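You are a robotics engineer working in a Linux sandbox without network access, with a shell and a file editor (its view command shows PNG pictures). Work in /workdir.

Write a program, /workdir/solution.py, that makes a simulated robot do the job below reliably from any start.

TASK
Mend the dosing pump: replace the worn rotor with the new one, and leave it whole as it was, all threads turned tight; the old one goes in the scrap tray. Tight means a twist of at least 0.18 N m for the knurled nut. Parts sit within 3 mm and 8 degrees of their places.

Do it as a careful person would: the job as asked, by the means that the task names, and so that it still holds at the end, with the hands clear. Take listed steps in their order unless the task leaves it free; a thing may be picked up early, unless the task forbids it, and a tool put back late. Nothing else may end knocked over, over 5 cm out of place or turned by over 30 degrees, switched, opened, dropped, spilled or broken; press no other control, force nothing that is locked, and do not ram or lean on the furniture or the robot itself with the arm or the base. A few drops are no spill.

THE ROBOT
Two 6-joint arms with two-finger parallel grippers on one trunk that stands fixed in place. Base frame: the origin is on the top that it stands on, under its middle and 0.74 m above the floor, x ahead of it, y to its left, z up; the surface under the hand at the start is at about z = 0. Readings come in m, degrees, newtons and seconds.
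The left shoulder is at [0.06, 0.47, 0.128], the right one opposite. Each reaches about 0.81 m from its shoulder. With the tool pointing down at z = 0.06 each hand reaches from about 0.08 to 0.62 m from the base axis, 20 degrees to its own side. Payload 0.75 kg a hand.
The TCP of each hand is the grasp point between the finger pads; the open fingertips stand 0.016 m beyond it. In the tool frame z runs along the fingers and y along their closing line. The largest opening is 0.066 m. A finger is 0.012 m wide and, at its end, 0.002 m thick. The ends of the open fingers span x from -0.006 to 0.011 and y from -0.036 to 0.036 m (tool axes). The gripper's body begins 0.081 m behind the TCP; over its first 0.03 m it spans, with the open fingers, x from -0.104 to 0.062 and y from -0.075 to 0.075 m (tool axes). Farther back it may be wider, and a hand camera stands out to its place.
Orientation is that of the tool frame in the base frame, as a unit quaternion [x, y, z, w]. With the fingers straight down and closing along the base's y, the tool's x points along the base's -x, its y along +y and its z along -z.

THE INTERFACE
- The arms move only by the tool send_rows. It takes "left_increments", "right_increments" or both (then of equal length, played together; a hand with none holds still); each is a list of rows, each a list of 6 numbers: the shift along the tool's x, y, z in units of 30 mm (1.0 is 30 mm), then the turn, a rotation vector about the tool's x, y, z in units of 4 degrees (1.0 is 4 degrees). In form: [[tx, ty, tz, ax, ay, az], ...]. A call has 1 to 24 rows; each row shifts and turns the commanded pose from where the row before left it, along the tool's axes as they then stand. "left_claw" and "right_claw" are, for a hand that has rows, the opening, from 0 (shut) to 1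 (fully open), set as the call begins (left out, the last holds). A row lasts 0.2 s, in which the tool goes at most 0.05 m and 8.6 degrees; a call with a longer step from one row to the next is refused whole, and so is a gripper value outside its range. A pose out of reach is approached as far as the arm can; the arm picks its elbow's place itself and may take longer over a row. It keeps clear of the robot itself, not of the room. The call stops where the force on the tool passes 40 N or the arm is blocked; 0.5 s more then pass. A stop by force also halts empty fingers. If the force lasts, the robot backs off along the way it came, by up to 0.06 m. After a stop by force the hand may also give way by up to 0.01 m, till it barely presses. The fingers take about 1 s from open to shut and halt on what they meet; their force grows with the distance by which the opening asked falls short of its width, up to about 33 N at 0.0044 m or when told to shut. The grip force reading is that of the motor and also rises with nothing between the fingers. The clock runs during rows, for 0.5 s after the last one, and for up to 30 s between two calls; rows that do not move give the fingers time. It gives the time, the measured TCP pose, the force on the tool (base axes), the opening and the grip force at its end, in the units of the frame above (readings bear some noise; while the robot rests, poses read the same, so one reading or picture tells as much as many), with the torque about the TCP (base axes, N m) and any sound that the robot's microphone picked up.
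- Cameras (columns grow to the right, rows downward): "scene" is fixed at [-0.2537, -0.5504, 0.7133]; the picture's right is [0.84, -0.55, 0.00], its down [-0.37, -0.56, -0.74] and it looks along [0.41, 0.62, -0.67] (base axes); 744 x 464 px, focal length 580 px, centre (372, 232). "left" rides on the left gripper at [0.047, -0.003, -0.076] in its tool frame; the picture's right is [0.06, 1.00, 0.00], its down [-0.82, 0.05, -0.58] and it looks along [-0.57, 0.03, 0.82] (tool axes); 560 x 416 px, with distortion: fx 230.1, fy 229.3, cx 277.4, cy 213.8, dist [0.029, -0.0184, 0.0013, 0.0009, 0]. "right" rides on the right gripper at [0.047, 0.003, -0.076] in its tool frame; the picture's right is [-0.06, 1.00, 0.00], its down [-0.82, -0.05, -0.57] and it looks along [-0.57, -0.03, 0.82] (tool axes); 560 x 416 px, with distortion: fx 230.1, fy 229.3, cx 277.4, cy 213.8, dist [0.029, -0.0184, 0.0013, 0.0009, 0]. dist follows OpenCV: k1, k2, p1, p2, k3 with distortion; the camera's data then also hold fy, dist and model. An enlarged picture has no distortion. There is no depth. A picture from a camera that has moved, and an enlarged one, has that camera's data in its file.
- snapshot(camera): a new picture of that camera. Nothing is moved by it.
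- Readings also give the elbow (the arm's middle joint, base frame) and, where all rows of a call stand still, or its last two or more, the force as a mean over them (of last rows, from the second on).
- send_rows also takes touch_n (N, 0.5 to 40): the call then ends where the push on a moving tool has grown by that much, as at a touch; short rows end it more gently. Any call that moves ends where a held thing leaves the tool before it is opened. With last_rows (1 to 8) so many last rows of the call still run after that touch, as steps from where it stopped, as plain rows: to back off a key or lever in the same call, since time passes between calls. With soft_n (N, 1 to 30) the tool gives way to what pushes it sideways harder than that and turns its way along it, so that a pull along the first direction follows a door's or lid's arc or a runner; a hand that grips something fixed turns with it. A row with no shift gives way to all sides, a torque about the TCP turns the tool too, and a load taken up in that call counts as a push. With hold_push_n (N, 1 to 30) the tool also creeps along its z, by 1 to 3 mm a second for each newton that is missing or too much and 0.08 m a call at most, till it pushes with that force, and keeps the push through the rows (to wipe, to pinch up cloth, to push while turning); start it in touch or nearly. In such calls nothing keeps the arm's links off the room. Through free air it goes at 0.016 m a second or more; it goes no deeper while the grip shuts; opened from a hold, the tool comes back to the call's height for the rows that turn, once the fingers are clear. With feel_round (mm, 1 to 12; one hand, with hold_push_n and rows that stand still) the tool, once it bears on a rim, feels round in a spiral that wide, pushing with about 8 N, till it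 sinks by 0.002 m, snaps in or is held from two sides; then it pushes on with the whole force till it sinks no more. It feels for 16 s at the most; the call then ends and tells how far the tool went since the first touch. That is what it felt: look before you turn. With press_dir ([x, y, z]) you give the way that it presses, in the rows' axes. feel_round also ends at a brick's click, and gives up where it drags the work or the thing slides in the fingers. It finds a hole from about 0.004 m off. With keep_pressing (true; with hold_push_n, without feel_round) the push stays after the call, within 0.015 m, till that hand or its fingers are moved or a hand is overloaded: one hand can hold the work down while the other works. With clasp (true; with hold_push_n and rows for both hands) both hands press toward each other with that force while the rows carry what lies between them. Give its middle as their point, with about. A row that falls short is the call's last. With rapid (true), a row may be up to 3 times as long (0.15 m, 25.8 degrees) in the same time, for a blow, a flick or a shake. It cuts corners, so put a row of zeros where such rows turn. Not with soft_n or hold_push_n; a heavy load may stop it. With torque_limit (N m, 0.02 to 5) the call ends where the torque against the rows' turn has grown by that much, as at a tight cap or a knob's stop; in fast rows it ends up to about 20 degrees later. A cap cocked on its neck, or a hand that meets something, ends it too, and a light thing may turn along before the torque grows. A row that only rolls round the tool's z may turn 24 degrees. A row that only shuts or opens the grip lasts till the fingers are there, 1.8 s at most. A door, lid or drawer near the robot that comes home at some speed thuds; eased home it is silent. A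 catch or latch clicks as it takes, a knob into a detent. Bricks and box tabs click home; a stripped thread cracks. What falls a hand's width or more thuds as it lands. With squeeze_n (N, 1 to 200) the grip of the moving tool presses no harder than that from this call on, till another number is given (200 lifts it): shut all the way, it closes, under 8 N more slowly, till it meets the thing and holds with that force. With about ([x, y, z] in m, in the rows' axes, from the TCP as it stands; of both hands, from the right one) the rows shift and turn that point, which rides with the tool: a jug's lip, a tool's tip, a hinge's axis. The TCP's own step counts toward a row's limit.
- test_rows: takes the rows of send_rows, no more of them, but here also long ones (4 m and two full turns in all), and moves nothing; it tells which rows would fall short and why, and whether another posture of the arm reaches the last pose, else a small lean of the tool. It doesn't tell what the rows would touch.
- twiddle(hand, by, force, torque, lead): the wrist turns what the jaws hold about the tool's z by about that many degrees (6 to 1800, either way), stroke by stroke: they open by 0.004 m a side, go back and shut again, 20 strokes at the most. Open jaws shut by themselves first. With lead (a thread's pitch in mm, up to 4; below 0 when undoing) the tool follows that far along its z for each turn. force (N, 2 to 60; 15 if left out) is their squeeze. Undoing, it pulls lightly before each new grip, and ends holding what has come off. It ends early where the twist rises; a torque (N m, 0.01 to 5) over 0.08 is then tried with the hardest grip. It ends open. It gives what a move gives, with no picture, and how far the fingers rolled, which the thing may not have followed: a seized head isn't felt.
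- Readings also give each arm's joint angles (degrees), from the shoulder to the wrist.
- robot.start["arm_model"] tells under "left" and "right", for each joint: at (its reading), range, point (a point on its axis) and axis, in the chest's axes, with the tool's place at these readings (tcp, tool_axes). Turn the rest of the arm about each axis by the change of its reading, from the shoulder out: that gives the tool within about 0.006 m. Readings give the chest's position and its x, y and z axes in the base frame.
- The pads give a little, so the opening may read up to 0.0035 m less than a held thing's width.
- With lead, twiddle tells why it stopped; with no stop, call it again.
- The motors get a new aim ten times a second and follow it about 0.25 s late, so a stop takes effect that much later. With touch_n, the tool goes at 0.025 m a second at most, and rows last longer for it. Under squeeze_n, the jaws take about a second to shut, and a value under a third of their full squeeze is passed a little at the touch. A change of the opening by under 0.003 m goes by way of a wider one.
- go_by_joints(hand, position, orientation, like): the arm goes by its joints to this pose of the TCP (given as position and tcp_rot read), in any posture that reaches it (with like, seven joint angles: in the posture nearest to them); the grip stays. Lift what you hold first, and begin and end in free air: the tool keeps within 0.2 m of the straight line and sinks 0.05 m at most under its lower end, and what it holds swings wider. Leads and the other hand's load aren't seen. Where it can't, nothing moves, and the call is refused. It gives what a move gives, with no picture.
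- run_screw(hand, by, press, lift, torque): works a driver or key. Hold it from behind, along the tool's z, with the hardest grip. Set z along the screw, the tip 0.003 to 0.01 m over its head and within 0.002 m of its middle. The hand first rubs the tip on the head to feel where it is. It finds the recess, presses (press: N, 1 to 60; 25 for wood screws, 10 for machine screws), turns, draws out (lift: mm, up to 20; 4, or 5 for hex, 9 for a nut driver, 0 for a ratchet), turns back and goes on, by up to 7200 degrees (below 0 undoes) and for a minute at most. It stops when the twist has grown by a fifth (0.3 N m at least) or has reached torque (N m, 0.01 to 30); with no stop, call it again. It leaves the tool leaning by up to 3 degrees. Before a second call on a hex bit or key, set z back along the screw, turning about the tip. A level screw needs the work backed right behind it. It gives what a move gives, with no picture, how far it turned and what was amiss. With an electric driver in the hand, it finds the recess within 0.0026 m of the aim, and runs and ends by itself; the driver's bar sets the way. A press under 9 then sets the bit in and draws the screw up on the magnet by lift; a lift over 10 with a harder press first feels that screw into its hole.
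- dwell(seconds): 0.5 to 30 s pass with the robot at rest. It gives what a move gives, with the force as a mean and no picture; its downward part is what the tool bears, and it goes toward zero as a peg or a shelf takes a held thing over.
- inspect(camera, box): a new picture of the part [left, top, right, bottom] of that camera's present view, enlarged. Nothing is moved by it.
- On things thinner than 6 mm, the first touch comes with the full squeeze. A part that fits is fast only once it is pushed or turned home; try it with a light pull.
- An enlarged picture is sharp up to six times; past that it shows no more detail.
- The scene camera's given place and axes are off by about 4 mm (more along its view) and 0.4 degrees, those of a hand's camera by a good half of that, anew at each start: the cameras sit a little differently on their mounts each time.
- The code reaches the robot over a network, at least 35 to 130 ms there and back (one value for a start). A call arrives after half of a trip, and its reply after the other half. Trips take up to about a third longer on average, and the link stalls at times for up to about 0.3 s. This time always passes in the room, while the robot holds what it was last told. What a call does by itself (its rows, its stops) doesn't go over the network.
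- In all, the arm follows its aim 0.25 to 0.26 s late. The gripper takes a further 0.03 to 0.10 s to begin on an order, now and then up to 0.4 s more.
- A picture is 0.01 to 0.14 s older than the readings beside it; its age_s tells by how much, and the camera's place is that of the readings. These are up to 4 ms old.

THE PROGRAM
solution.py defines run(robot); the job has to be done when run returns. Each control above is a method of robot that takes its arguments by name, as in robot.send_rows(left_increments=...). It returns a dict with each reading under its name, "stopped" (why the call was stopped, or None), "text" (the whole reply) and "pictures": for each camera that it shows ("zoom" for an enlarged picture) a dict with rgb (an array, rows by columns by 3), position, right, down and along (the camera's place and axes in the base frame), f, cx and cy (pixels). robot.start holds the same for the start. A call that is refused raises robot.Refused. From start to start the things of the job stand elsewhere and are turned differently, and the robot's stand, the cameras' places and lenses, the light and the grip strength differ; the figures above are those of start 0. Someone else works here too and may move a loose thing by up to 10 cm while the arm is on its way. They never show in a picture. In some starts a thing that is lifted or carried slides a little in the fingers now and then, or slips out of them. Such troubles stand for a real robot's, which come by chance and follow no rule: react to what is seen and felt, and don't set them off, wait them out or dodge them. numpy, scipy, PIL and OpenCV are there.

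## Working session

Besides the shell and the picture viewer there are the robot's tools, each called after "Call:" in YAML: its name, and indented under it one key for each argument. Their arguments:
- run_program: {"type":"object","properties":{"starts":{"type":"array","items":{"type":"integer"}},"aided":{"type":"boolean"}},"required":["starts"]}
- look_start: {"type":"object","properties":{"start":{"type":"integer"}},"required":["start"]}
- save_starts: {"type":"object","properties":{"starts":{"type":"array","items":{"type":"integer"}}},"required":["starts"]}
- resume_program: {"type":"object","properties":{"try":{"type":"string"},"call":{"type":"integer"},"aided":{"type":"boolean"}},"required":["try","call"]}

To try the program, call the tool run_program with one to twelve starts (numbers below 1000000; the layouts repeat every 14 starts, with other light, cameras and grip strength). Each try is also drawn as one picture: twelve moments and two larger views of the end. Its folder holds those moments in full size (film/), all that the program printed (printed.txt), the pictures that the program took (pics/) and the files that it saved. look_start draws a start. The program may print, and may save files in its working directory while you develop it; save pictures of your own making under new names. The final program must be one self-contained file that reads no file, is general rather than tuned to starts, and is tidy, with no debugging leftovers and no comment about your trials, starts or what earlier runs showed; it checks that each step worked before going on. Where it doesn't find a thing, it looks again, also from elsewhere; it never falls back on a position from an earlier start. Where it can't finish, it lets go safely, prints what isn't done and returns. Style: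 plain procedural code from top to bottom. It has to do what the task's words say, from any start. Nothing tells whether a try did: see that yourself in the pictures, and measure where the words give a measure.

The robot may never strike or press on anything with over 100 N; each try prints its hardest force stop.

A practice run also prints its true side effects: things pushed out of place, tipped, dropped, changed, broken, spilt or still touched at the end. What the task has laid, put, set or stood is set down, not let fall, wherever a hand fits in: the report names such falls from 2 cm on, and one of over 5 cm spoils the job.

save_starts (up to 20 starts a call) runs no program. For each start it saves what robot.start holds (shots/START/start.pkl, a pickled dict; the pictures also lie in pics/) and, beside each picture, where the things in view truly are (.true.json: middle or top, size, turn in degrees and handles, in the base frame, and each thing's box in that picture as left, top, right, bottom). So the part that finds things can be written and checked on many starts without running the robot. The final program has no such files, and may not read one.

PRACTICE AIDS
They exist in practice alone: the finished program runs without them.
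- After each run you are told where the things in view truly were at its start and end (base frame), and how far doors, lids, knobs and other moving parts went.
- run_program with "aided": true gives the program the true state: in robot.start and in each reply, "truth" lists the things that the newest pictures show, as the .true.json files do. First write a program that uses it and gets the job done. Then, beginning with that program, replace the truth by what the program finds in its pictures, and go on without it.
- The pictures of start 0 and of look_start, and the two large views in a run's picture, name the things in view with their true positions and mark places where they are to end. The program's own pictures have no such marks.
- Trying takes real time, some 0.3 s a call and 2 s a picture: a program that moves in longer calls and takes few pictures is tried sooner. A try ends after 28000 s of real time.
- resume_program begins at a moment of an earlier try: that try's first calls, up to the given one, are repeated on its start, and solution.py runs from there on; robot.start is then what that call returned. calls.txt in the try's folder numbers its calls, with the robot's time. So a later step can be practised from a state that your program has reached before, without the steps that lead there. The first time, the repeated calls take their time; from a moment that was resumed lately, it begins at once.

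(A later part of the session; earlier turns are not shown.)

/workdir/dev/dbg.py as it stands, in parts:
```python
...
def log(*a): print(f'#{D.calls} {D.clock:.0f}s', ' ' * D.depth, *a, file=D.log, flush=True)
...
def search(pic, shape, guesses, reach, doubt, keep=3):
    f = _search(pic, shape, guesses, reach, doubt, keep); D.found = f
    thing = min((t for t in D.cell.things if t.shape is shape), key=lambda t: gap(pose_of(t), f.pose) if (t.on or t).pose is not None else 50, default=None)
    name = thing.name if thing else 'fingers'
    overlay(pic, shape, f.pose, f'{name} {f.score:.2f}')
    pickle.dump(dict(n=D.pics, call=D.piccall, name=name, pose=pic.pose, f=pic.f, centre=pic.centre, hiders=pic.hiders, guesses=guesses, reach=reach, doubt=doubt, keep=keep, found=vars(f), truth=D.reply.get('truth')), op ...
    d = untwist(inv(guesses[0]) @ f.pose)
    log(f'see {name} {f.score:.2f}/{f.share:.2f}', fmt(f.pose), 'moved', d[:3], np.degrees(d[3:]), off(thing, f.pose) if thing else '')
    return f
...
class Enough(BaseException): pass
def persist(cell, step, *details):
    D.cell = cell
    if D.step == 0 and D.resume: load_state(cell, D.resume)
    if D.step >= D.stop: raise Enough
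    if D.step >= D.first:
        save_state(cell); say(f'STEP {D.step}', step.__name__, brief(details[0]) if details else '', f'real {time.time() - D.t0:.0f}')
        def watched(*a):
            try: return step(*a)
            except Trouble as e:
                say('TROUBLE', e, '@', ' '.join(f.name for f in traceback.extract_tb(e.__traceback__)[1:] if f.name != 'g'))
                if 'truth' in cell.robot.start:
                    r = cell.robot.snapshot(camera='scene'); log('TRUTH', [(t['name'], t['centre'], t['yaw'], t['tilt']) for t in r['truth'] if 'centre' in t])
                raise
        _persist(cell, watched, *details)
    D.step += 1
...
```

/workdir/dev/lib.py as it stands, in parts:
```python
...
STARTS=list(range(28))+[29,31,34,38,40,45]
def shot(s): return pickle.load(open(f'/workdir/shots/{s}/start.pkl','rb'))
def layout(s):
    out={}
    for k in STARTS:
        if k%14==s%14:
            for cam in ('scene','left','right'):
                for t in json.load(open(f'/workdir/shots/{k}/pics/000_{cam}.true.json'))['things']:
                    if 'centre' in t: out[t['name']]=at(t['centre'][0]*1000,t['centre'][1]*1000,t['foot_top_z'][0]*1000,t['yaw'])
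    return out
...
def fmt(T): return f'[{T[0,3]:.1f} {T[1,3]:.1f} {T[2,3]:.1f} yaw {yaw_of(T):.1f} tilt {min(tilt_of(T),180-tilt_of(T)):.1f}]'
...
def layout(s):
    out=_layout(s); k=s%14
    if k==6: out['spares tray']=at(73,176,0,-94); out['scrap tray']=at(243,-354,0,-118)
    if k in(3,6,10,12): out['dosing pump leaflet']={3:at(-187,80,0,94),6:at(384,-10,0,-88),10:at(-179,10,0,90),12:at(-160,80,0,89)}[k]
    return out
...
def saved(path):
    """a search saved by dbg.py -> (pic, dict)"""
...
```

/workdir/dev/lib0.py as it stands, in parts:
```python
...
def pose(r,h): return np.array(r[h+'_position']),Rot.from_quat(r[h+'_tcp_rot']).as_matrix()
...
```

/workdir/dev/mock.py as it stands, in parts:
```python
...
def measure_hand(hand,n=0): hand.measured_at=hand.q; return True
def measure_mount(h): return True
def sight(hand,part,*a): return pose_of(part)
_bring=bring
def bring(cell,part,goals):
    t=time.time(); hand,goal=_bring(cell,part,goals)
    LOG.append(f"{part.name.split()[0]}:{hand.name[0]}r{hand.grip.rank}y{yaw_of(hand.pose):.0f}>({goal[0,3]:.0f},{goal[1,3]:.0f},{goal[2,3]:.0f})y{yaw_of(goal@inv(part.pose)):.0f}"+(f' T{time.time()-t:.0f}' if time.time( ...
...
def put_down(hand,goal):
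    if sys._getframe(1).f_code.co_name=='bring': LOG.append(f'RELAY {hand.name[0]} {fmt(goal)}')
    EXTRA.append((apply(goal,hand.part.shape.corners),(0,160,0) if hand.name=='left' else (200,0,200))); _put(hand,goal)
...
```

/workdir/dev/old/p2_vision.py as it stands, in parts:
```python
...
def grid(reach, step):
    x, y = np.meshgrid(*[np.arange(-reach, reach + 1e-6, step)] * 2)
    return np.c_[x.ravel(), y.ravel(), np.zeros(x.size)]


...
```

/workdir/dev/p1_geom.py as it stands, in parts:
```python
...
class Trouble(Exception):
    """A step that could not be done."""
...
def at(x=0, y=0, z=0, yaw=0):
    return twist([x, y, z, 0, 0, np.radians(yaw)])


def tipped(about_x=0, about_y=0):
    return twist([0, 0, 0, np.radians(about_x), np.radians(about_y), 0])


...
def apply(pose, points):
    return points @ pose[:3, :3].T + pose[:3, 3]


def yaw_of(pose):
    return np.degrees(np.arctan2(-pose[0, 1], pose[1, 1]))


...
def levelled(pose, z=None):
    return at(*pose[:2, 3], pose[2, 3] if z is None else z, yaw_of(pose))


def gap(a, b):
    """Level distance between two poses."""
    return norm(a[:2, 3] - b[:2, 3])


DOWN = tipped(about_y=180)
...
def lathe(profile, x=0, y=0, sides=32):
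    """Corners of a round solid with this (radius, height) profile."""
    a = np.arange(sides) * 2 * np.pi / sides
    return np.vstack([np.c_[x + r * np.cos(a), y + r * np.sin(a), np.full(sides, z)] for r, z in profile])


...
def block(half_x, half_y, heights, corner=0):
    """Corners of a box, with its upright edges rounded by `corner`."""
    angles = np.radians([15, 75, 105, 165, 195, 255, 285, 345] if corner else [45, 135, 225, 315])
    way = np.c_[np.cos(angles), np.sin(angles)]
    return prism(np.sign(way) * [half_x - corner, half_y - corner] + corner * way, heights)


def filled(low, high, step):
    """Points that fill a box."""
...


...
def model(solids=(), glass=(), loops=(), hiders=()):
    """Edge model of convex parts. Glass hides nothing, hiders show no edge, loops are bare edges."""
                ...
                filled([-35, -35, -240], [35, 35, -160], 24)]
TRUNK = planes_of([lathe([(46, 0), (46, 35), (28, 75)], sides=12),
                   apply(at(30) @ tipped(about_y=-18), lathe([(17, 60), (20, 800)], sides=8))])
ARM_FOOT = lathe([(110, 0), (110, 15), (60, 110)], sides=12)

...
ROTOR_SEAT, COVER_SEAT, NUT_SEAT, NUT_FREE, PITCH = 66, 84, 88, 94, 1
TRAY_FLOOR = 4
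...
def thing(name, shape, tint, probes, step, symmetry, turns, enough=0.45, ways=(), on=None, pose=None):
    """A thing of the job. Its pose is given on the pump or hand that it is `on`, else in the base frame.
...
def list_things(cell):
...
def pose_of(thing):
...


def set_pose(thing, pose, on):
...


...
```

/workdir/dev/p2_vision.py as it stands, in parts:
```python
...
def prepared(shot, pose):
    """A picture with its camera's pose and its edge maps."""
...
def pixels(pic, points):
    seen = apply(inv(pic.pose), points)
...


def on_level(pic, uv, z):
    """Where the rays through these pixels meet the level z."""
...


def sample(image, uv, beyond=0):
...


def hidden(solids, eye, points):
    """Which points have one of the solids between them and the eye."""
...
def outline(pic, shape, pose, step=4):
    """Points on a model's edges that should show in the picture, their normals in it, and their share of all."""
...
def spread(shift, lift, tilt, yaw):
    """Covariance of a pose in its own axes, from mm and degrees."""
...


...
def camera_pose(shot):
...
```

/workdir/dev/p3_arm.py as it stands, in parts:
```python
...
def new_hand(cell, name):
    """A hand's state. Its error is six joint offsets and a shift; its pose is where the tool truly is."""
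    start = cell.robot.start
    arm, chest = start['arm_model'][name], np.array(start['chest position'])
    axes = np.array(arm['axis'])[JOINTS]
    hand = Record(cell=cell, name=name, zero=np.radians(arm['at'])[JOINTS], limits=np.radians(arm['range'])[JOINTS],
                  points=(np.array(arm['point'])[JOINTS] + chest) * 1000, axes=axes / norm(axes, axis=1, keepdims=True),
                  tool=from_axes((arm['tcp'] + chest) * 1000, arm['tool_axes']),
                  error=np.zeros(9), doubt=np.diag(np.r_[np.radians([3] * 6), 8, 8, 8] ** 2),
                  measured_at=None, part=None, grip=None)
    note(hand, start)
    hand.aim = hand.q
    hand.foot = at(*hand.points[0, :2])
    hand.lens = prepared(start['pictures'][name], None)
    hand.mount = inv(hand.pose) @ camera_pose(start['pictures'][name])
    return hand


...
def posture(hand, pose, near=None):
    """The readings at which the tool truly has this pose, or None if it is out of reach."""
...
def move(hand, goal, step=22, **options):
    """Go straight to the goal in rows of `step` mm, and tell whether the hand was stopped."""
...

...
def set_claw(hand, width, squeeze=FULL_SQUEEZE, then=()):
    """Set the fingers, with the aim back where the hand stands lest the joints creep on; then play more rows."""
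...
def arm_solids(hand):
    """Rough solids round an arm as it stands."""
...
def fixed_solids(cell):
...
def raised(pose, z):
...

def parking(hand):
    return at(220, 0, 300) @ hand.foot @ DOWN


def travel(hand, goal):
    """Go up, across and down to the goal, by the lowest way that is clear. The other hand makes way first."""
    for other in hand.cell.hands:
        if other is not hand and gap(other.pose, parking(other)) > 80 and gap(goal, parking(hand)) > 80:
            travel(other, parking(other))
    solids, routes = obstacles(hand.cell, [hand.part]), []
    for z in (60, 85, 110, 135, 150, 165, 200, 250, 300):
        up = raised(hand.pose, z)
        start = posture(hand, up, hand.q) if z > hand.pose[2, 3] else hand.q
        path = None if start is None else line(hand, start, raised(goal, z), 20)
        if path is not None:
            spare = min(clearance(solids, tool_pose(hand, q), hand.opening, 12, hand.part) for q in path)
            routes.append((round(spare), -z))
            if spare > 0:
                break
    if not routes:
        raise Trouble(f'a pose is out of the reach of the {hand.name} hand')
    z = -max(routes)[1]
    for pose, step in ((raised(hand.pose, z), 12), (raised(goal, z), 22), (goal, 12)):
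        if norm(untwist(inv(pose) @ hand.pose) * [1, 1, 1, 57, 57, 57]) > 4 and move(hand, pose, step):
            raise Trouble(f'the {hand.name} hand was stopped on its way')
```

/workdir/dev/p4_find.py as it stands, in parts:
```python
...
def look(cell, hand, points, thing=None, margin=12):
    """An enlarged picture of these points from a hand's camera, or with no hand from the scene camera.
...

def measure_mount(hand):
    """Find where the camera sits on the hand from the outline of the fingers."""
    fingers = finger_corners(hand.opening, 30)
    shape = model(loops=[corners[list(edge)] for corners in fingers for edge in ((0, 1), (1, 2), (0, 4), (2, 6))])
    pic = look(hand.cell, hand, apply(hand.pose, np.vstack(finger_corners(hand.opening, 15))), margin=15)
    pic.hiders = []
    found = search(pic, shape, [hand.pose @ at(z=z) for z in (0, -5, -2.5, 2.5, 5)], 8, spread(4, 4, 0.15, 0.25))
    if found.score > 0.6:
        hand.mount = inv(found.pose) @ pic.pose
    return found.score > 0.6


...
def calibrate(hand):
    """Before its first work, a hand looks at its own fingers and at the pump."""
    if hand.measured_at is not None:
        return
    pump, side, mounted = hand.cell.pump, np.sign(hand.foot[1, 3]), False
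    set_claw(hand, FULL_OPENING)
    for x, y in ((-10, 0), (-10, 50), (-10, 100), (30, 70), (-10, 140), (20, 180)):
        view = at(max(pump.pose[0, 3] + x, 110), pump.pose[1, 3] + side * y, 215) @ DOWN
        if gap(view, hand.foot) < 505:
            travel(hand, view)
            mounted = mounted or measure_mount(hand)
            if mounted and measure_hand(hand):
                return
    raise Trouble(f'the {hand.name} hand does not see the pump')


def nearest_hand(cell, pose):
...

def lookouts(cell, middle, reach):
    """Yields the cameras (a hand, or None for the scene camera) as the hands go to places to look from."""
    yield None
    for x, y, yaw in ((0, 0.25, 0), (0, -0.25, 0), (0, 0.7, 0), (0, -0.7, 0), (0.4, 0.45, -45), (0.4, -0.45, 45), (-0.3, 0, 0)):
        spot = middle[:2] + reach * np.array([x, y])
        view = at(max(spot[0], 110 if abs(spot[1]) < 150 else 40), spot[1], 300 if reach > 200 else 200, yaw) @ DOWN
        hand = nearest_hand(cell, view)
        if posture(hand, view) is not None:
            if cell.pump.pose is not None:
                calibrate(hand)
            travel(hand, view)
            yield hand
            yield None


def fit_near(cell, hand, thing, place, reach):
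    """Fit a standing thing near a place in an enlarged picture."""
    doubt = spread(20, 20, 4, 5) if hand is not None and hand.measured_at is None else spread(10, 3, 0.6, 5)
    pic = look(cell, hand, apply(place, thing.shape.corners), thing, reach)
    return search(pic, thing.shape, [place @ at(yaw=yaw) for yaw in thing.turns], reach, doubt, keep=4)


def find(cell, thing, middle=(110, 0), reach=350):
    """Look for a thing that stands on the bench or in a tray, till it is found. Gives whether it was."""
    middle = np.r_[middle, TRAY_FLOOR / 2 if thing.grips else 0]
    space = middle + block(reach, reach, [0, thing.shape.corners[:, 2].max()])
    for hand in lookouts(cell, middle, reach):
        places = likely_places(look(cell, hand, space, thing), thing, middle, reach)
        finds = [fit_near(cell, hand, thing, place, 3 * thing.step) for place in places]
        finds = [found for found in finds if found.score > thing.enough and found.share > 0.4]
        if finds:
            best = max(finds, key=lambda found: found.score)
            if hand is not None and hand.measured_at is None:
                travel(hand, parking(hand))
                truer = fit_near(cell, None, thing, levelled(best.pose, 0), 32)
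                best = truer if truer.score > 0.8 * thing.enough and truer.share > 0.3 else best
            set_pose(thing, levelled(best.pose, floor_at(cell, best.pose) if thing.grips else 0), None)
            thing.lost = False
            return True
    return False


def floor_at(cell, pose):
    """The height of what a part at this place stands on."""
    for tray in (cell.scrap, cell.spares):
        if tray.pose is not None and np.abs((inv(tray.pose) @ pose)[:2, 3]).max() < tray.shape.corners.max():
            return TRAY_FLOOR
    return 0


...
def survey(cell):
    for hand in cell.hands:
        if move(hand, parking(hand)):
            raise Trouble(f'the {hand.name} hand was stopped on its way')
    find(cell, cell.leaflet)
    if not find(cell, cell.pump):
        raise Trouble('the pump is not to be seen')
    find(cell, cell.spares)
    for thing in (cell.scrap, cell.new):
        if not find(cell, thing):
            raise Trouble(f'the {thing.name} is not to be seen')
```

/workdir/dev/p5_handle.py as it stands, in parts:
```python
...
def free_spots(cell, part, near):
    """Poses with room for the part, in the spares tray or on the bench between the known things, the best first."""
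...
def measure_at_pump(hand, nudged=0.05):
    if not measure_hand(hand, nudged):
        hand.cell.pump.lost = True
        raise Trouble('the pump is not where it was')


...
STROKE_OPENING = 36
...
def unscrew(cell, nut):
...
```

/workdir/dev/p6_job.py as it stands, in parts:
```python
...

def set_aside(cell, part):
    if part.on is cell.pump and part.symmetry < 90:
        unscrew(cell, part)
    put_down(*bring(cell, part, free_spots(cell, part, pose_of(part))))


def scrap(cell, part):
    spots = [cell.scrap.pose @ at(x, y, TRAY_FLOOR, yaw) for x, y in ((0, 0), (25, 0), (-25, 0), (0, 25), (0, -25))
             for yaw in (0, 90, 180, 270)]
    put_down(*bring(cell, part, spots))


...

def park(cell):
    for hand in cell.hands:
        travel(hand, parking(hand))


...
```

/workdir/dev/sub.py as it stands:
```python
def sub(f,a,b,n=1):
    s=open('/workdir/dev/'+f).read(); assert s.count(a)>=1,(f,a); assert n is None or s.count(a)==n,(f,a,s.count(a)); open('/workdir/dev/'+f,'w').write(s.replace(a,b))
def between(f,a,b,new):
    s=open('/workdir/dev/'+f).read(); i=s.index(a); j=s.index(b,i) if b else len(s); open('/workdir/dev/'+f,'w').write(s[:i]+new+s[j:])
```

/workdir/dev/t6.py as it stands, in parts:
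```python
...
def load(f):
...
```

```bash
cd /workdir/dev; export OMP_NUM_THREADS=1; cat > t13.py <<'E'
exec(open('lib.py').read())
ims=[]
for path in ['024_start6/o/0024*','024_start3/o/0007*','024_start1/o/0077*']:
    pic,d=saved(glob.glob('/workdir/runs/'+path+'.pkl')[0]); pic.hiders=[]
    best=[]
    for r in (44,44.5,45,45.5,46):
        for h in (30,32,33,34,35,36):
            m=model([lathe([(r,0),(r,h)],sides=48)],hiders=[lathe([(36,h),(36,60),(22,90)],sides=12)])
            f=search(pic,m,[at()],25,spread(10,.1,.1,.1)); best.append((round(f.score,2),r,h,f,m))
    best.sort(key=lambda b:-b[0]); print([b[:3] for b in best[:6]],fmt(best[0][3].pose))
    im=pic.rgb.astype(np.uint8).copy()
    for u in pixels(pic,outline(pic,best[0][4],best[0][3].pose,5)[0]).round().astype(int): im[u[1],u[0]]=(255,0,0)
    c=pixels(pic,best[0][3].pose[:3,3]+[0,0,30]).astype(int); im=cv2.copyMakeBorder(im,200,200,200,200,0); ims.append(cv2.resize(im[c[1]+50:c[1]+350,c[0]+50:c[0]+350],None,fx=1.4,fy=1.4))
cv2.imwrite('/workdir/m.png',np.hstack(ims)[...,::-1])
E
python3 t13.py
```

```text
[(np.float64(0.38), 44.5, 36), (np.float64(0.36), 46, 33), (np.float64(0.35), 46, 32), (np.float64(0.35), 46, 35), (np.float64(0.34), 44.5, 35), (np.float64(0.34), 45, 32)] [11.5 -24.4 0.0 yaw 0.0 tilt 0.0]
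[(np.float64(0.52), 44.5, 30), (np.float64(0.5), 45, 30), (np.float64(0.47), 45.5, 30), (np.float64(0.46), 45, 36), (np.float64(0.44), 44, 30), (np.float64(0.44), 46, 30)] [-14.4 11.5 0.0 yaw 0.0 tilt 0.0]
[(np.float64(0.46), 45, 35), (np.float64(0.45), 45, 36), (np.float64(0.42), 45, 34), (np.float64(0.41), 45, 32), (np.float64(0.41), 45.5, 30), (np.float64(0.41), 45.5, 33)] [2.7 12.2 -0.0 yaw -0.0 tilt 0.0]
```

View /workdir/m.png

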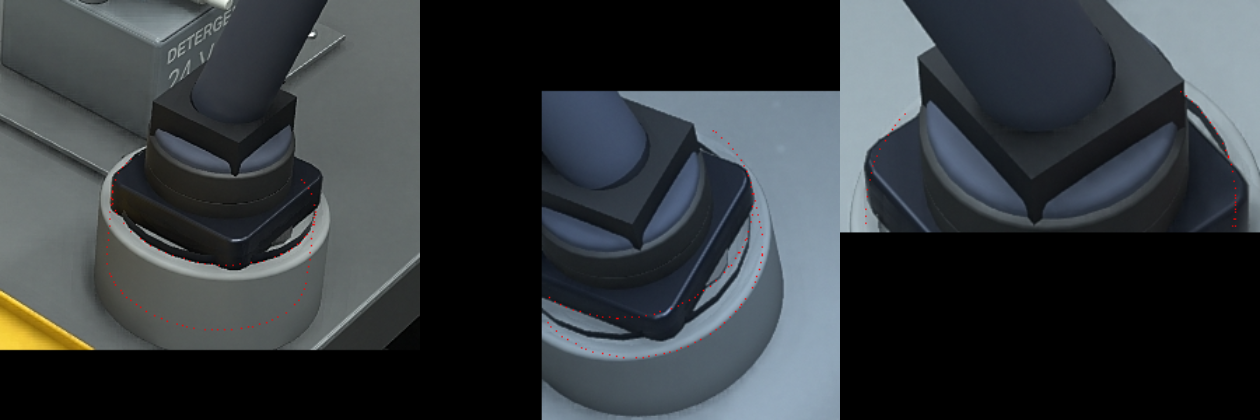

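```bash
cd /workdir/dev; export OMP_NUM_THREADS=1; sed -i 's/(44,44.5,45,45.5,46)/(49,49.5,50,50.5,51)/; s/(30,32,33,34,35,36)/(37,38,39,40,41,42)/; s/024_start1\/o\/0077/023_start0\/o\/0099/; s/hiders=\[lathe(\[(36,h),(36,60),(22,90)\],sides=12)\]/hiders=[lathe([(45,h),(48,58),(30,95)],sides=12)]/' t13.py; python3 - <<'E'
import pickle,glob
f=glob.glob('/workdir/runs/023_start0/o/0099*.pkl')[0]; d=pickle.load(open(f,'rb'))
fs=sorted((f for f in glob.glob('/workdir/runs/023_start0/pics/*.png') if '/000' not in f),key=lambda f:int(f.split('/')[-1].split('_')[0]))
calls=[int(l.split()[0]) for l in open('/workdir/runs/023_start0/calls.txt') if 'inspect' in l]
d['n']=calls.index(d['call'])+1; pickle.dump(d,open(f,'wb'))
E
python3 t13.py
```

```text
[(np.float64(0.79), 50, 42), (np.float64(0.77), 50, 41), (np.float64(0.76), 50, 40), (np.float64(0.75), 50.5, 42), (np.float64(0.72), 50, 39), (np.float64(0.7), 50, 38)] [4.8 -14.7 -0.0 yaw 0.0 tilt 0.0]
[(np.float64(0.83), 50, 42), (np.float64(0.78), 50.5, 42), (np.float64(0.77), 49, 42), (np.float64(0.76), 49.5, 42), (np.float64(0.73), 49.5, 39), (np.float64(0.72), 50, 39)] [-3.8 -3.8 0.0 yaw 0.0 tilt 0.0]
[(np.float64(0.76), 50.5, 42), (np.float64(0.71), 51, 39), (np.float64(0.68), 50, 42), (np.float64(0.68), 51, 40), (np.float64(0.67), 51, 37), (np.float64(0.67), 51, 38)] [4.7 6.7 0.0 yaw -0.0 tilt 0.0]
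```

View /workdir/m.png

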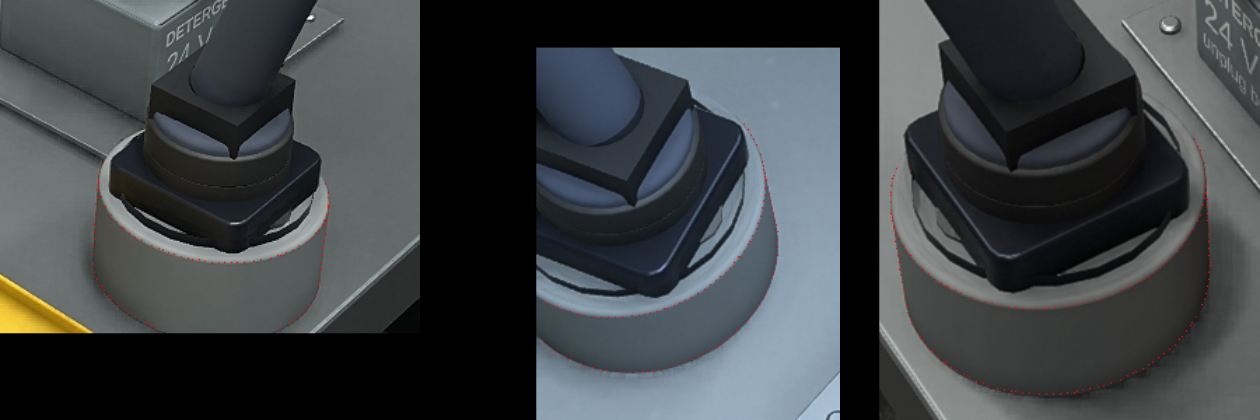

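```bash
cd /workdir/dev; export OMP_NUM_THREADS=1; python3 - <<'E'
from sub import *
sub('p1_geom.py','lathe([(46, 0), (46, 35), (28, 75)], sides=12)','lathe([(51, 0), (51, 62), (36, 105)], sides=12)')
sub('p1_geom.py','''ARM_FOOT =''','''TRUNK_FOOT = model([lathe([(50, 0), (50, 42)], sides=48)], hiders=[lathe([(45, 42), (48, 58), (30, 95)], sides=12)])
ARM_FOOT =''')
E
cat > t14.py <<'E'
exec(open('lib.py').read())
area=filled([-200,-400,0],[380,400,0],40); w=np.exp(-((area[:,0]-130)/220)**2-(area[:,1]/330)**2); w/=w.sum()
cands=[(r,b,z) for r in (160,220,300) for b in (-60,-30,0,30,50,90) for z in (150,300)]
tab=[]
for s in STARTS:
    st=shot(s); c=Record(robot=Record(start=st)); c.hands=[new_hand(c,n) for n in('left','right')]
    eye=camera_pose(st['pictures']['scene'])[:3,3]; h=min(c.hands,key=lambda h:norm(h.foot[:3,3]-eye)); side=np.sign(h.foot[1,3])
    row=[w@hidden(arm_solids(h),eye,area)]
    for r,b,z in cands:
        T=h.foot@at(yaw=side*b)@at(r,0,z)@DOWN; q=posture(h,T)
        if q is None: row.append(np.nan); continue
        h.q=q; h.pose=T; row.append(w@hidden(arm_solids(h),eye,area))
    tab.append(row)
tab=np.array(tab)*100
for k,cnd in enumerate(['start']+cands): print(cnd,f'mean {tab[:,k].mean():.0f} max {tab[:,k].max():.0f}',tab[[0,6,12,17,26,38,8,27,19],k].round())
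E
python3 t14.py
```

```text
Traceback (most recent call last):
  File "/workdir/dev/t14.py", line 15, in <module>
    for k,cnd in enumerate(['start']+cands): print(cnd,f'mean {tab[:,k].mean():.0f} max {tab[:,k].max():.0f}',tab[[0,6,12,17,26,38,8,27,19],k].round())
                                                                                                              ~~~^^^^^^^^^^^^^^^^^^^^^^^^^^^^^
IndexError: index 38 is out of bounds for axis 0 with size 34
```

```bash
cd /workdir/dev; export OMP_NUM_THREADS=1; sed -i 's/\[0,6,12,17,26,38,8,27,19\]/[0,6,12,17,26,31,8,27,19]/' t14.py; python3 t14.py
```

```text
start mean 12 max 48 [ 4.  5. 12.  4. 48. 30.  2.  0.  1.]
(160, -60, 150) mean 11 max 29 [ 7.  8. 25.  8. 18. 29.  7.  4.  3.]
(160, -60, 300) mean 5 max 22 [ 1.  4.  5.  0. 16. 10.  4.  0.  0.]
(160, -30, 150) mean 9 max 40 [ 3.  7. 37. 13. 16. 40.  2.  1.  0.]
(160, -30, 300) mean 8 max 25 [ 1.  7. 21.  1. 23. 25.  0.  0.  0.]
(160, 0, 150) mean 10 max 38 [ 7. 14. 22.  3.  7. 34.  0.  0.  0.]
(160, 0, 300) mean 12 max 44 [ 7. 12. 44.  1. 14. 42.  0.  0.  0.]
(160, 30, 150) mean 13 max 51 [18. 16.  3.  0.  2. 14.  3.  1.  1.]
(160, 30, 300) mean 13 max 49 [16. 15.  5.  0.  3. 22.  2.  1.  1.]
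(160, 50, 150) mean 13 max 50 [21. 15.  1.  0.  2.  6.  6.  2.  2.]
(160, 50, 300) mean 12 max 44 [17. 14.  1.  0.  2.  8.  5.  2.  2.]
(160, 90, 150) mean 9 max 27 [10.  9.  2.  0.  4.  6.  7.  2.  2.]
(160, 90, 300) mean 8 max 23 [9. 9. 2. 0. 4. 6. 7. 2. 1.]
(220, -60, 150) mean 12 max 36 [ 7.  7. 36. 15. 25. 35.  8.  3.  2.]
(220, -60, 300) mean 7 max 32 [ 1.  4.  9.  1. 23. 11.  3.  0.  0.]
(220, -30, 150) mean 11 max 58 [ 2.  6. 58. 24. 22. 52.  1.  0.  0.]
(220, -30, 300) mean 10 max 38 [ 2.  6. 38.  8. 38. 29.  0.  0.  0.]
(220, 0, 150) mean 9 max 46 [ 4.  8. 38.  5.  9. 46.  0.  0.  0.]
(220, 0, 300) mean 12 max 82 [ 4.  8. 82.  5. 19. 58.  0.  0.  0.]
(220, 30, 150) mean 7 max 30 [ 6.  8.  3.  0.  2. 18.  1.  0.  0.]
(220, 30, 300) mean 8 max 37 [ 6.  8. 10.  0.  3. 37.  1.  0.  0.]
(220, 50, 150) mean 6 max 27 [7. 8. 1. 0. 2. 5. 2. 0. 0.]
(220, 50, 300) mean 6 max 27 [7. 8. 1. 0. 2. 8. 2. 0. 0.]
(220, 90, 150) mean 5 max 20 [5. 7. 2. 0. 3. 5. 3. 0. 0.]
(220, 90, 300) mean 5 max 18 [5. 7. 2. 0. 3. 5. 3. 0. 0.]
(300, -60, 150) mean 14 max 39 [ 5.  7. 39. 26. 36. 36.  7.  2.  1.]
(300, -60, 300) mean 9 max 45 [ 2.  5.  7.  3. 34. 10.  2.  0.  0.]
(300, -30, 150) mean 13 max 66 [ 2.  5. 66. 43. 28. 57.  0.  0.  0.]
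(300, -30, 300) mean 13 max 52 [ 2.  5. 31. 33. 51. 26.  0.  0.  0.]
(300, 0, 150) mean 8 max 54 [ 2.  5. 52.  9. 11. 54.  0.  0.  0.]
(300, 0, 300) mean 12 max 83 [ 2.  5. 83. 23. 21. 60.  0.  0.  0.]
(300, 30, 150) mean 4 max 22 [ 2.  5.  3.  0.  2. 22.  0.  0.  0.]
(300, 30, 300) mean 5 max 57 [ 2.  5. 13.  0.  2. 57.  0.  0.  0.]
(300, 50, 150) mean 3 max 10 [2. 5. 1. 0. 1. 6. 0. 0. 0.]
(300, 50, 300) mean 3 max 11 [2. 5. 1. 0. 1. 9. 0. 0. 0.]
(300, 90, 150) mean 3 max 12 [2. 5. 1. 0. 1. 3. 0. 0. 0.]
(300, 90, 300) mean 3 max 11 [2. 5. 1. 0. 1. 4. 0. 0. 0.]
```

```bash
cd /workdir/dev; export OMP_NUM_THREADS=1; cat > t15.py <<'E'
exec(open('lib.py').read())
face = at(0, -22.25, 132.5) @ tipped(about_x=60.7)
P=apply(face,filled([-195,-140,0],[195,140,0],20))
def stats(pic,T):
    pts=apply(T,P); uv=pixels(pic,pts); ok=~hidden(pic.hiders,pic.pose[:3,3],pts)&((uv>2)&(uv<pic.size-3)).all(1)
    if ok.sum()<10: return 'x'
    lum=pic.rgb.mean(2); v=sample(lum,uv[ok][None])[0]; g=sample(np.sqrt((pic.gx**2+pic.gy**2).sum(2)),uv[ok][None])[0]
    return f'{ok.mean():.1f}:{np.median(v):.0f}/{np.median(lum):.0f}/{np.percentile(lum,97):.0f} g{(g>.25).mean():.2f}'
for s in STARTS:
    st=shot(s); c=Record(robot=Record(start=st)); c.hands=[new_hand(c,n) for n in('left','right')]
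    p=st['pictures']['scene']; pic=prepared(p,camera_pose(p)); pic.hiders=fixed_solids(c)+[x for h in c.hands for x in arm_solids(h)]
    print(s,stats(pic,layout(s)['dosing pump leaflet']),end='; ')
print()
for f in sorted(glob.glob('/workdir/runs/024*/o/*.pkl')):
    d=pickle.load(open(f,'rb'))
    if d['name']=='leaflet' and d['found']['score']>.28:
        pic,d=saved(f); print(f[18:],f"{d['found']['score']:.2f}",fmt(d['found']['pose']),stats(pic,d['found']['pose']))
E
python3 t15.py
```

```text
0 0.6:147/84/187 g0.47; 1 1.0:234/121/243 g0.47; 2 0.8:165/90/199 g0.53; 3 0.9:193/106/223 g0.59; 4 0.5:159/100/189 g0.61; 5 0.6:219/113/236 g0.60; 6 1.0:199/100/200 g0.62; 7 0.8:147/75/183 g0.46; 8 0.7:162/92/198 g0.58; 9 0.8:167/82/200 g0.57; 10 0.8:195/91/188 g0.60; 11 0.7:170/96/206 g0.43; 12 0.5:140/71/183 g0.55; 13 0.8:162/90/189 g0.61; 14 0.6:156/89/188 g0.66; 15 0.9:172/92/182 g0.46; 16 0.7:150/76/177 g0.59; 17 0.4:153/70/164 g0.51; 18 0.6:162/95/177 g0.65; 19 0.9:167/96/205 g0.58; 20 1.0:202/104/218 g0.50; 21 0.7:143/98/204 g0.67; 22 0.8:156/92/185 g0.61; 23 0.7:154/79/159 g0.63; 24 0.7:213/114/213 g0.47; 25 0.5:164/108/185 g0.60; 26 0.5:209/101/219 g0.53; 27 0.8:194/114/253 g0.58; 29 1.0:207/99/221 g0.48; 31 0.9:174/99/210 g0.59; 34 0.9:237/126/249 g0.59; 38 0.8:173/80/165 g0.51; 40 0.9:189/99/226 g0.66; 45 0.4:230/123/203 g0.56; 
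start1/o/0004_001.pkl 0.83 [366.1 -19.9 -0.0 yaw -88.9 tilt 0.5] 1.0:214/130/232 g0.40
start1/o/0005_002.pkl 0.46 [325.7 -38.1 -1.5 yaw -92.5 tilt 0.8] 1.0:195/124/228 g0.45
start12/o/0004_001.pkl 0.28 [-13.2 131.7 -0.1 yaw -35.4 tilt 0.0] 0.1:129/56/191 g0.45
start12/o/0005_002.pkl 0.29 [214.1 -272.0 -0.2 yaw 89.7 tilt 0.0] 0.9:71/57/142 g0.19
start12/o/0007_004.pkl 0.35 [118.4 -35.3 -0.3 yaw -8.7 tilt 0.1] 0.2:64/54/148 g0.24
start12/o/0020_012.pkl 0.31 [147.0 217.1 0.3 yaw -0.8 tilt 0.1] 1.0:104/96/181 g0.34
start12/o/0029_015.pkl 0.28 [252.8 -65.6 9.6 yaw 0.5 tilt 4.0] 1.0:71/59/254 g0.43
start12/o/0032_017.pkl 0.35 [-17.0 134.1 -0.2 yaw -35.4 tilt 0.0] 0.1:126/57/189 g0.53
start12/o/0033_018.pkl 0.74 [398.3 -275.2 -3.1 yaw -1.1 tilt 0.6] 0.9:54/56/149 g0.09
start3/o/0004_001.pkl 0.86 [-194.4 76.4 -2.5 yaw 94.8 tilt 0.2] 0.9:177/108/208 g0.47
start6/o/0004_001.pkl 0.89 [395.2 -33.3 -3.3 yaw -87.7 tilt 0.2] 0.8:196/105/222 g0.49
```

```bash
cd /workdir/dev; export OMP_NUM_THREADS=1; python3 - <<'E'
from sub import *
between('p2_vision.py','def likely_places','def camera_pose','''def tint_map(pic, thing):
    """How strongly each pixel has the thing's tint; no number where the thing would be hidden."""
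    tint = cv2.GaussianBlur(thing.tint(np.log(pic.rgb + 8)).astype(np.float32), (0, 0), 1)
    uv = np.dstack(np.meshgrid(*[np.arange(1.5, n, 4) for n in pic.size]))
    behind = hidden(pic.hiders, pic.pose[:3, 3], on_level(pic, uv.reshape(-1, 2), thing.probes[0][:, 2].mean() + 2))
    tint[cv2.resize(behind.reshape(uv.shape[:2]).astype(np.uint8), tint.shape[::-1]) > 0] = np.nan
    return tint


def contrast(pic, tint, thing, spots, yaw):
    """For the thing at each spot, by how much the tint at each inner probe passes that at the outer one."""
    inside, outside = (sample(tint, pixels(pic, apply(at(yaw=yaw), p) + spots[:, None]), np.nan) for p in thing.probes)
    return np.tanh(inside - outside)


def has_tint(pic, tint, thing, pose):
    seen = contrast(pic, tint, thing, pose[None, :3, 3], yaw_of(pose))
    return np.isfinite(seen).sum() > 3 and np.nanmedian(seen) > 0.25


def likely_places(pic, tint, thing, middle, reach):
    """Up to four places round `middle` where the picture shows the thing's tint in the thing's form."""
    spots, scored = middle + grid(reach, max(thing.step, reach / 88)), []
    for yaw in np.arange(0, thing.symmetry, np.degrees(thing.step / norm(thing.probes[0][:, :2], axis=1).max())):
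        score = np.nan_to_num(contrast(pic, tint, thing, spots, yaw)).mean(1)
        scored += [(score[k], at(*spots[k], yaw)) for k in np.argsort(-score)[:60]]
    scored.sort(key=lambda t: -t[0])
    places = []
    for score, pose in scored:
        if len(places) < 4 and score > max(0.25, 0.7 * scored[0][0]) and all(gap(pose, p) > 5 * thing.step for p in places):
            places.append(pose)
    return places


''')
E
cat > t16.py <<'E'
exec(open('lib.py').read())
for s in STARTS:
    st=shot(s); c=Record(robot=Record(start=st)); c.hands=[new_hand(c,n) for n in('left','right')]; list_things(c); L=layout(s)
    p=st['pictures']['scene']; pic=prepared(p,camera_pose(p)); arms=[x for h in c.hands for x in arm_solids(h)]; pic.hiders=arms
    f=search(pic,TRUNK_FOOT,[at()],28,spread(10,.1,.1,.1))
    out=f'{s} foot {f.score:.2f}/{f.share:.1f} {f.pose[:2,3]}'
    if f.score>.45: pic.pose=inv(levelled(f.pose,0))@pic.pose
    pic.hiders=arms+fixed_solids(c)
    for t in c.things[:5]:
        T=L[{'pump':'dosing pump','leaflet':'dosing pump leaflet'}.get(t.name,t.name)]
        r=search(pic,t.shape,[T],6 if t is not c.leaflet else 20,spread(5,1,.3,1))
        v=contrast(pic,tint_map(pic,t),t,r.pose[None,:3,3],yaw_of(r.pose))
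        out+=f' | {t.name[:4]} {np.isfinite(v).sum()} {np.nanmedian(v) if np.isfinite(v).any() else 0:.2f}'+(f' d{(r.pose-T)[:2,3].round()}' if t is c.pump else '')
    print(out)
E
python3 t16.py
```

```text
0 foot 0.82/1.0 [4.37 5.5 ] | pump 20 0.72 d[1. 0.] | leaf 8 0.72 | scra 16 0.97 | spar 9 0.98 | new  16 0.94
1 foot 0.80/1.0 [-1.4   2.93] | pump 20 0.77 d[-0.  1.] | leaf 16 0.87 | scra 16 0.95 | spar 14 0.98 | new  3 0.97
2 foot 0.68/1.0 [2.1  6.13] | pump 20 0.64 d[-0.  1.] | leaf 10 0.83 | scra 11 0.96 | spar 8 0.98 | new  16 0.98
3 foot 0.92/1.0 [-3.4  -3.64] | pump 13 0.68 d[-3.  0.] | leaf 15 0.81 | scra 16 0.95 | spar 3 -0.00 | new  0 0.00
4 foot 0.72/1.0 [ 4.13 22.83] | pump 20 0.73 d[1. 1.] | leaf 8 0.74 | scra 12 0.96 | spar 11 0.97 | new  16 0.96
5 foot 0.77/1.0 [ 3.07 14.86] | pump 20 0.77 d[1. 0.] | leaf 7 0.76 | scra 12 0.97 | spar 13 0.96 | new  16 0.85
6 foot 0.98/1.0 [  2.99 -11.3 ] | pump 20 0.59 d[ 5. -5.] | leaf 13 0.87 | scra 12 0.76 | spar 16 0.98 | new  16 0.96
7 foot 0.97/1.0 [ 0.69 -2.31] | pump 20 0.77 d[-0. -1.] | leaf 11 0.76 | scra 15 0.97 | spar 10 0.98 | new  16 0.96
8 foot 0.46/1.0 [ -5.51 -24.06] | pump 20 0.66 d[2. 9.] | leaf 8 0.75 | scra 14 0.96 | spar 15 0.98 | new  16 0.42
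9 foot 0.88/1.0 [ 5.72 -0.12] | pump 20 0.81 d[0. 1.] | leaf 10 0.69 | scra 12 0.98 | spar 12 0.98 | new  1 0.65
10 foot 0.00/0.0 [0. 0.] | pump 8 0.50 d[-7. -4.] | leaf 9 0.91 | scra 2 0.39 | spar 8 0.97 | new  1 0.00
11 foot 0.89/1.0 [-4.25 -3.42] | pump 20 0.81 d[0. 1.] | leaf 9 0.81 | scra 16 0.96 | spar 12 0.98 | new  16 0.95
12 foot 0.70/1.0 [ 5.3  13.85] | pump 18 0.74 d[-2. -3.] | leaf 5 0.57 | scra 16 0.97 | spar 9 0.98 | new  0 0.00
13 foot 0.94/1.0 [ -5.87 -11.29] | pump 20 0.79 d[-1. -1.] | leaf 9 0.83 | scra 9 0.97 | spar 10 0.98 | new  16 0.97
14 foot 0.82/1.0 [-5.85 -1.42] | pump 20 0.84 d[-1.  0.] | leaf 9 0.78 | scra 16 0.95 | spar 12 0.98 | new  16 0.93
15 foot 0.78/1.0 [-2.6  -3.52] | pump 20 0.84 d[2. 1.] | leaf 12 0.75 | scra 15 0.96 | spar 14 0.98 | new  0 0.00
16 foot 0.84/1.0 [-6.35 -0.2 ] | pump 20 0.56 d[-2.  2.] | leaf 8 0.86 | scra 16 0.96 | spar 8 0.98 | new  16 0.96
17 foot 0.69/1.0 [ 5.74 -1.29] | pump 20 0.59 d[-0. -1.] | leaf 8 0.87 | scra 11 0.98 | spar 9 0.98 | new  16 0.97
18 foot 0.96/1.0 [1.64 6.9 ] | pump 20 0.73 d[-1. -1.] | leaf 7 0.83 | scra 11 0.97 | spar 8 0.98 | new  16 0.98
19 foot 0.84/1.0 [-5.97 -6.07] | pump 20 0.79 d[-2.  1.] | leaf 10 0.81 | scra 13 0.98 | spar 8 0.98 | new  16 0.96
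20 foot 0.92/1.0 [1.23 0.85] | pump 20 0.52 d[0. 0.] | leaf 16 0.91 | scra 16 0.97 | spar 11 0.97 | new  16 0.98
21 foot 0.94/1.0 [ 8.57 -6.12] | pump 20 0.73 d[ 0. -2.] | leaf 8 0.70 | scra 16 0.97 | spar 13 0.97 | new  16 0.97
22 foot 0.83/1.0 [10.17  9.35] | pump 20 0.72 d[3. 3.] | leaf 10 0.75 | scra 16 0.98 | spar 13 0.98 | new  16 0.81
23 foot 0.90/1.0 [3.16 0.  ] | pump 20 0.77 d[ 0. -1.] | leaf 8 0.70 | scra 11 0.96 | spar 11 0.98 | new  16 0.94
24 foot 0.00/0.0 [0. 0.] | pump 14 0.82 d[-0.  4.] | leaf 9 0.88 | scra 1 0.98 | spar 10 0.98 | new  7 0.98
25 foot 0.84/1.0 [  1.58 -14.36] | pump 20 0.70 d[0. 0.] | leaf 11 0.76 | scra 11 0.97 | spar 13 0.98 | new  16 0.80
26 foot 0.00/0.0 [0. 0.] | pump 6 0.55 d[-9. -2.] | leaf 6 0.60 | scra 16 0.96 | spar 4 0.61 | new  0 0.00
27 foot 0.79/1.0 [ 4.48 -6.8 ] | pump 20 0.81 d[ 0. -0.] | leaf 10 0.69 | scra 9 0.97 | spar 14 0.98 | new  16 0.94
29 foot 0.81/1.0 [ 1.72 -1.51] | pump 20 0.75 d[1. 1.] | leaf 13 0.89 | scra 11 0.94 | spar 3 0.98 | new  16 0.98
31 foot 0.87/1.0 [ 1.29 -9.09] | pump 10 0.88 d[ 1. -0.] | leaf 10 0.73 | scra 6 0.97 | spar 14 0.98 | new  16 0.91
34 foot 0.77/1.0 [ 5.33 -1.52] | pump 20 0.55 d[ 2. -2.] | leaf 12 0.84 | scra 16 0.93 | spar 11 0.98 | new  16 0.97
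38 foot 0.00/0.0 [0. 0.] | pump 17 0.56 d[9. 1.] | leaf 7 0.91 | scra 5 0.97 | spar 9 0.98 | new  0 0.00
40 foot 0.66/1.0 [-17.81  10.14] | pump 7 -0.42 d[ 6. -6.] | leaf 15 0.90 | scra 8 0.96 | spar 8 0.49 | new  8 0.33
45 foot 0.96/1.0 [11.23  0.95] | pump 8 0.54 d[-2. -1.] | leaf 10 0.61 | scra 12 0.95 | spar 1 0.94 | new  0 0.00
```

```bash
cd /workdir/dev; export OMP_NUM_THREADS=1; python3 - <<'E'
from sub import *
between('p3_arm.py','def parking(hand)','def travel','''def choose_parking(hand):
    """A resting pose at which the arm hides little of the bench from the scene camera."""
    bench, eye = filled([-100, -350, 0], [350, 350, 0], 40), hand.cell.scene.pose[:3, 3]
    costs = []
    for reach, outward in ((220, 0), (260, 25), (300, 50)):
        pose = hand.foot @ at(yaw=outward * np.sign(hand.foot[1, 3])) @ at(reach, 0, 300) @ DOWN
        arm = Record(**{**vars(hand), 'q': posture(hand, pose), 'pose': pose})
        costs.append((hidden(arm_solids(arm), eye, bench).mean() + outward / 1000, pose))
    return min(costs, key=lambda cost: cost[0])[1]


''')
sub('p3_arm.py','parking(other)','other.parking',2)
sub('p3_arm.py','parking(hand)) > 80','hand.parking) > 80')
sub('p3_arm.py',"    hand.lens = ","    hand.parking = choose_parking(hand)\n    hand.lens = ")
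sub('p4_find.py','parking(hand)','hand.parking',2)
sub('p6_job.py','parking(hand)','hand.parking')
sub('p4_find.py','''def measure_mount(hand):''','''def measure_scene(cell):
    """Set the scene camera's place right by the foot of the robot's own trunk."""
    pic = look(cell, None, TRUNK_FOOT.corners, margin=25)
    pic.hiders = [s for hand in cell.hands for s in arm_solids(hand)]
    found = search(pic, TRUNK_FOOT, [at()], 35, spread(10, 0.1, 0.1, 0.1))
    if found.score > 0.5 and found.share > 0.5:
        cell.scene.pose = at(*-found.pose[:2, 3]) @ cell.scene.pose


def measure_mount(hand):''')
sub('p4_find.py','''    raise Trouble(f'the {hand.name} hand does not see the pump')''','''    pump.lost = True
    raise Trouble(f'the {hand.name} hand does not see the pump')''')
between('p4_find.py','def lookouts','def floor_at','''def lookouts(cell, middle, reach):
    """Yields the cameras (a hand, or None for the scene camera) as the hands go to places to look from."""
    yield None
    for x, y, yaw in ((0, 0.2, 0), (0, -0.2, 0), (0, 0.6, 0), (0, -0.6, 0), (0.3, 0.4, -45), (0.3, -0.4, 45), (-0.3, 0, 0)):
        spot = middle[:2] + reach * np.array([x, y])
        view = at(max(spot[0], 110 if abs(spot[1]) < 150 else 40), spot[1], 300 if reach > 200 else 200, yaw) @ DOWN
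        hand = nearest_hand(cell, view)
        if posture(hand, view) is not None:
            if cell.pump.pose is not None:
                calibrate(hand)
            travel(hand, view)
            yield hand
            yield None


def fit_near(cell, hand, thing, place, reach):
    """Fit a standing thing near a place in an enlarged picture."""
    doubt = spread(20, 20, 4, 5) if hand is not None and hand.measured_at is None else spread(10, 2, 0.6, 5)
    pic = look(cell, hand, apply(place, thing.shape.corners), thing, reach)
    return search(pic, thing.shape, [place @ at(yaw=yaw) for yaw in thing.turns], reach, doubt, keep=4)


def find(cell, thing, middle=(110, 0), reach=450):
    """Look for a thing that stands on the bench or in a tray, till it is found. Gives whether it was."""
    middle = np.r_[middle, TRAY_FLOOR / 2 if thing.grips else 0]
    space = middle + block(reach, reach, [0, thing.shape.corners[:, 2].max()])
    for hand in lookouts(cell, middle, reach):
        pic = look(cell, hand, space, thing)
        tint = tint_map(pic, thing)
        finds = [fit_near(cell, hand, thing, place, 3 * thing.step) for place in likely_places(pic, tint, thing, middle, reach)]
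        finds = [found for found in finds
                 if found.score > thing.enough and found.share > 0.4 and has_tint(pic, tint, thing, found.pose)]
        if finds:
            best = max(finds, key=lambda found: found.score)
            if hand is not None and hand.measured_at is None:
                travel(hand, hand.parking)
                truer = fit_near(cell, None, thing, levelled(best.pose, 0), 32)
                best = truer if truer.score > 0.8 * thing.enough and truer.share > 0.3 else best
            set_pose(thing, levelled(best.pose, floor_at(cell, best.pose) if thing.grips else 0), None)
            thing.lost = False
            return True
    return False


def find_again(cell, thing):
    """Look for a lost thing, first round the place where it was."""
    near, was = pose_of(thing)[:2, 3], (thing.on, thing.pose)
    thing.on = thing.pose = None
    if not (find(cell, thing, near, 140) or find(cell, thing)):
        thing.on, thing.pose = was
        raise Trouble(f'the {thing.name} is not to be seen')


''')
sub('p4_find.py',"    find(cell, cell.leaflet)\n","    measure_scene(cell)\n    find(cell, cell.leaflet)\n")
sub('p2_vision.py','np.nanmedian(seen) > 0.25','np.nanmedian(seen) > 0.3')
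sub('p2_vision.py','reach / 88','reach / 88')
between('p6_job.py','def persist','def park','''def take_stock(cell):
    """After a trouble: get the hands clear, and look again for whatever is lost."""
    for hand in cell.hands:
        if hand.part is None and hand.opening < STROKE_OPENING - 3:
            set_claw(hand, STROKE_OPENING)
        if hand.pose[2, 3] < 160:
            move(hand, raised(hand.pose, 160), step=6)
    for thing in cell.things:
        if thing.lost:
            find_again(cell, thing)


def persist(cell, step, *details):
    """Do a step; after a trouble, take stock and do it anew."""
    for tries in range(4):
        try:
            if tries:
                take_stock(cell)
            return step(cell, *details)
        except Trouble as trouble:
            last = trouble
    raise last


''')
between('p6_job.py','def set_aside','def scrap','''def set_aside(cell, part):
    if part.on is cell.pump and part.symmetry < 90 and part.pose[2, 3] < NUT_FREE:
        unscrew(cell, part)
    if part.on is not None:
        put_down(*bring(cell, part, free_spots(cell, part, pose_of(part))))


''')
sub('dbg.py','refind','find_again')
sub('dbg.py',"name = thing.name if thing else 'fingers'","name = thing.name if thing else 'foot' if shape is TRUNK_FOOT else 'fingers'")
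sub('mock.py',"def measure_mount(h): return True","def measure_mount(h): return True\ndef measure_scene(c): pass")
E
sed -i 's/for tries in range(4):/for tries in range(2):/' p6_job.py; python3 mock.py [12] | cut -c1-300; ./build.sh dbg.py
```

```text
12 632s 259c real52 worst(16, '[61.7 -56.8 135.0 yaw 45.2 tilt 0.0]') span140,-140 nut:lr0y-59>(9,195,0)y-59 span140,-140 nut:rr0y61>(111,-187,4)y41 cover:rr0y1>(-20,-191,0)y-19 worn:lr0y-89>(120,231,4)y-90 new:rr0y137>(120,39,66)y91 cover:rr0y-19>(120,39,84)y1 nut:lr0y1>(119,85,94)y1 nut:rr0y11>(12
```

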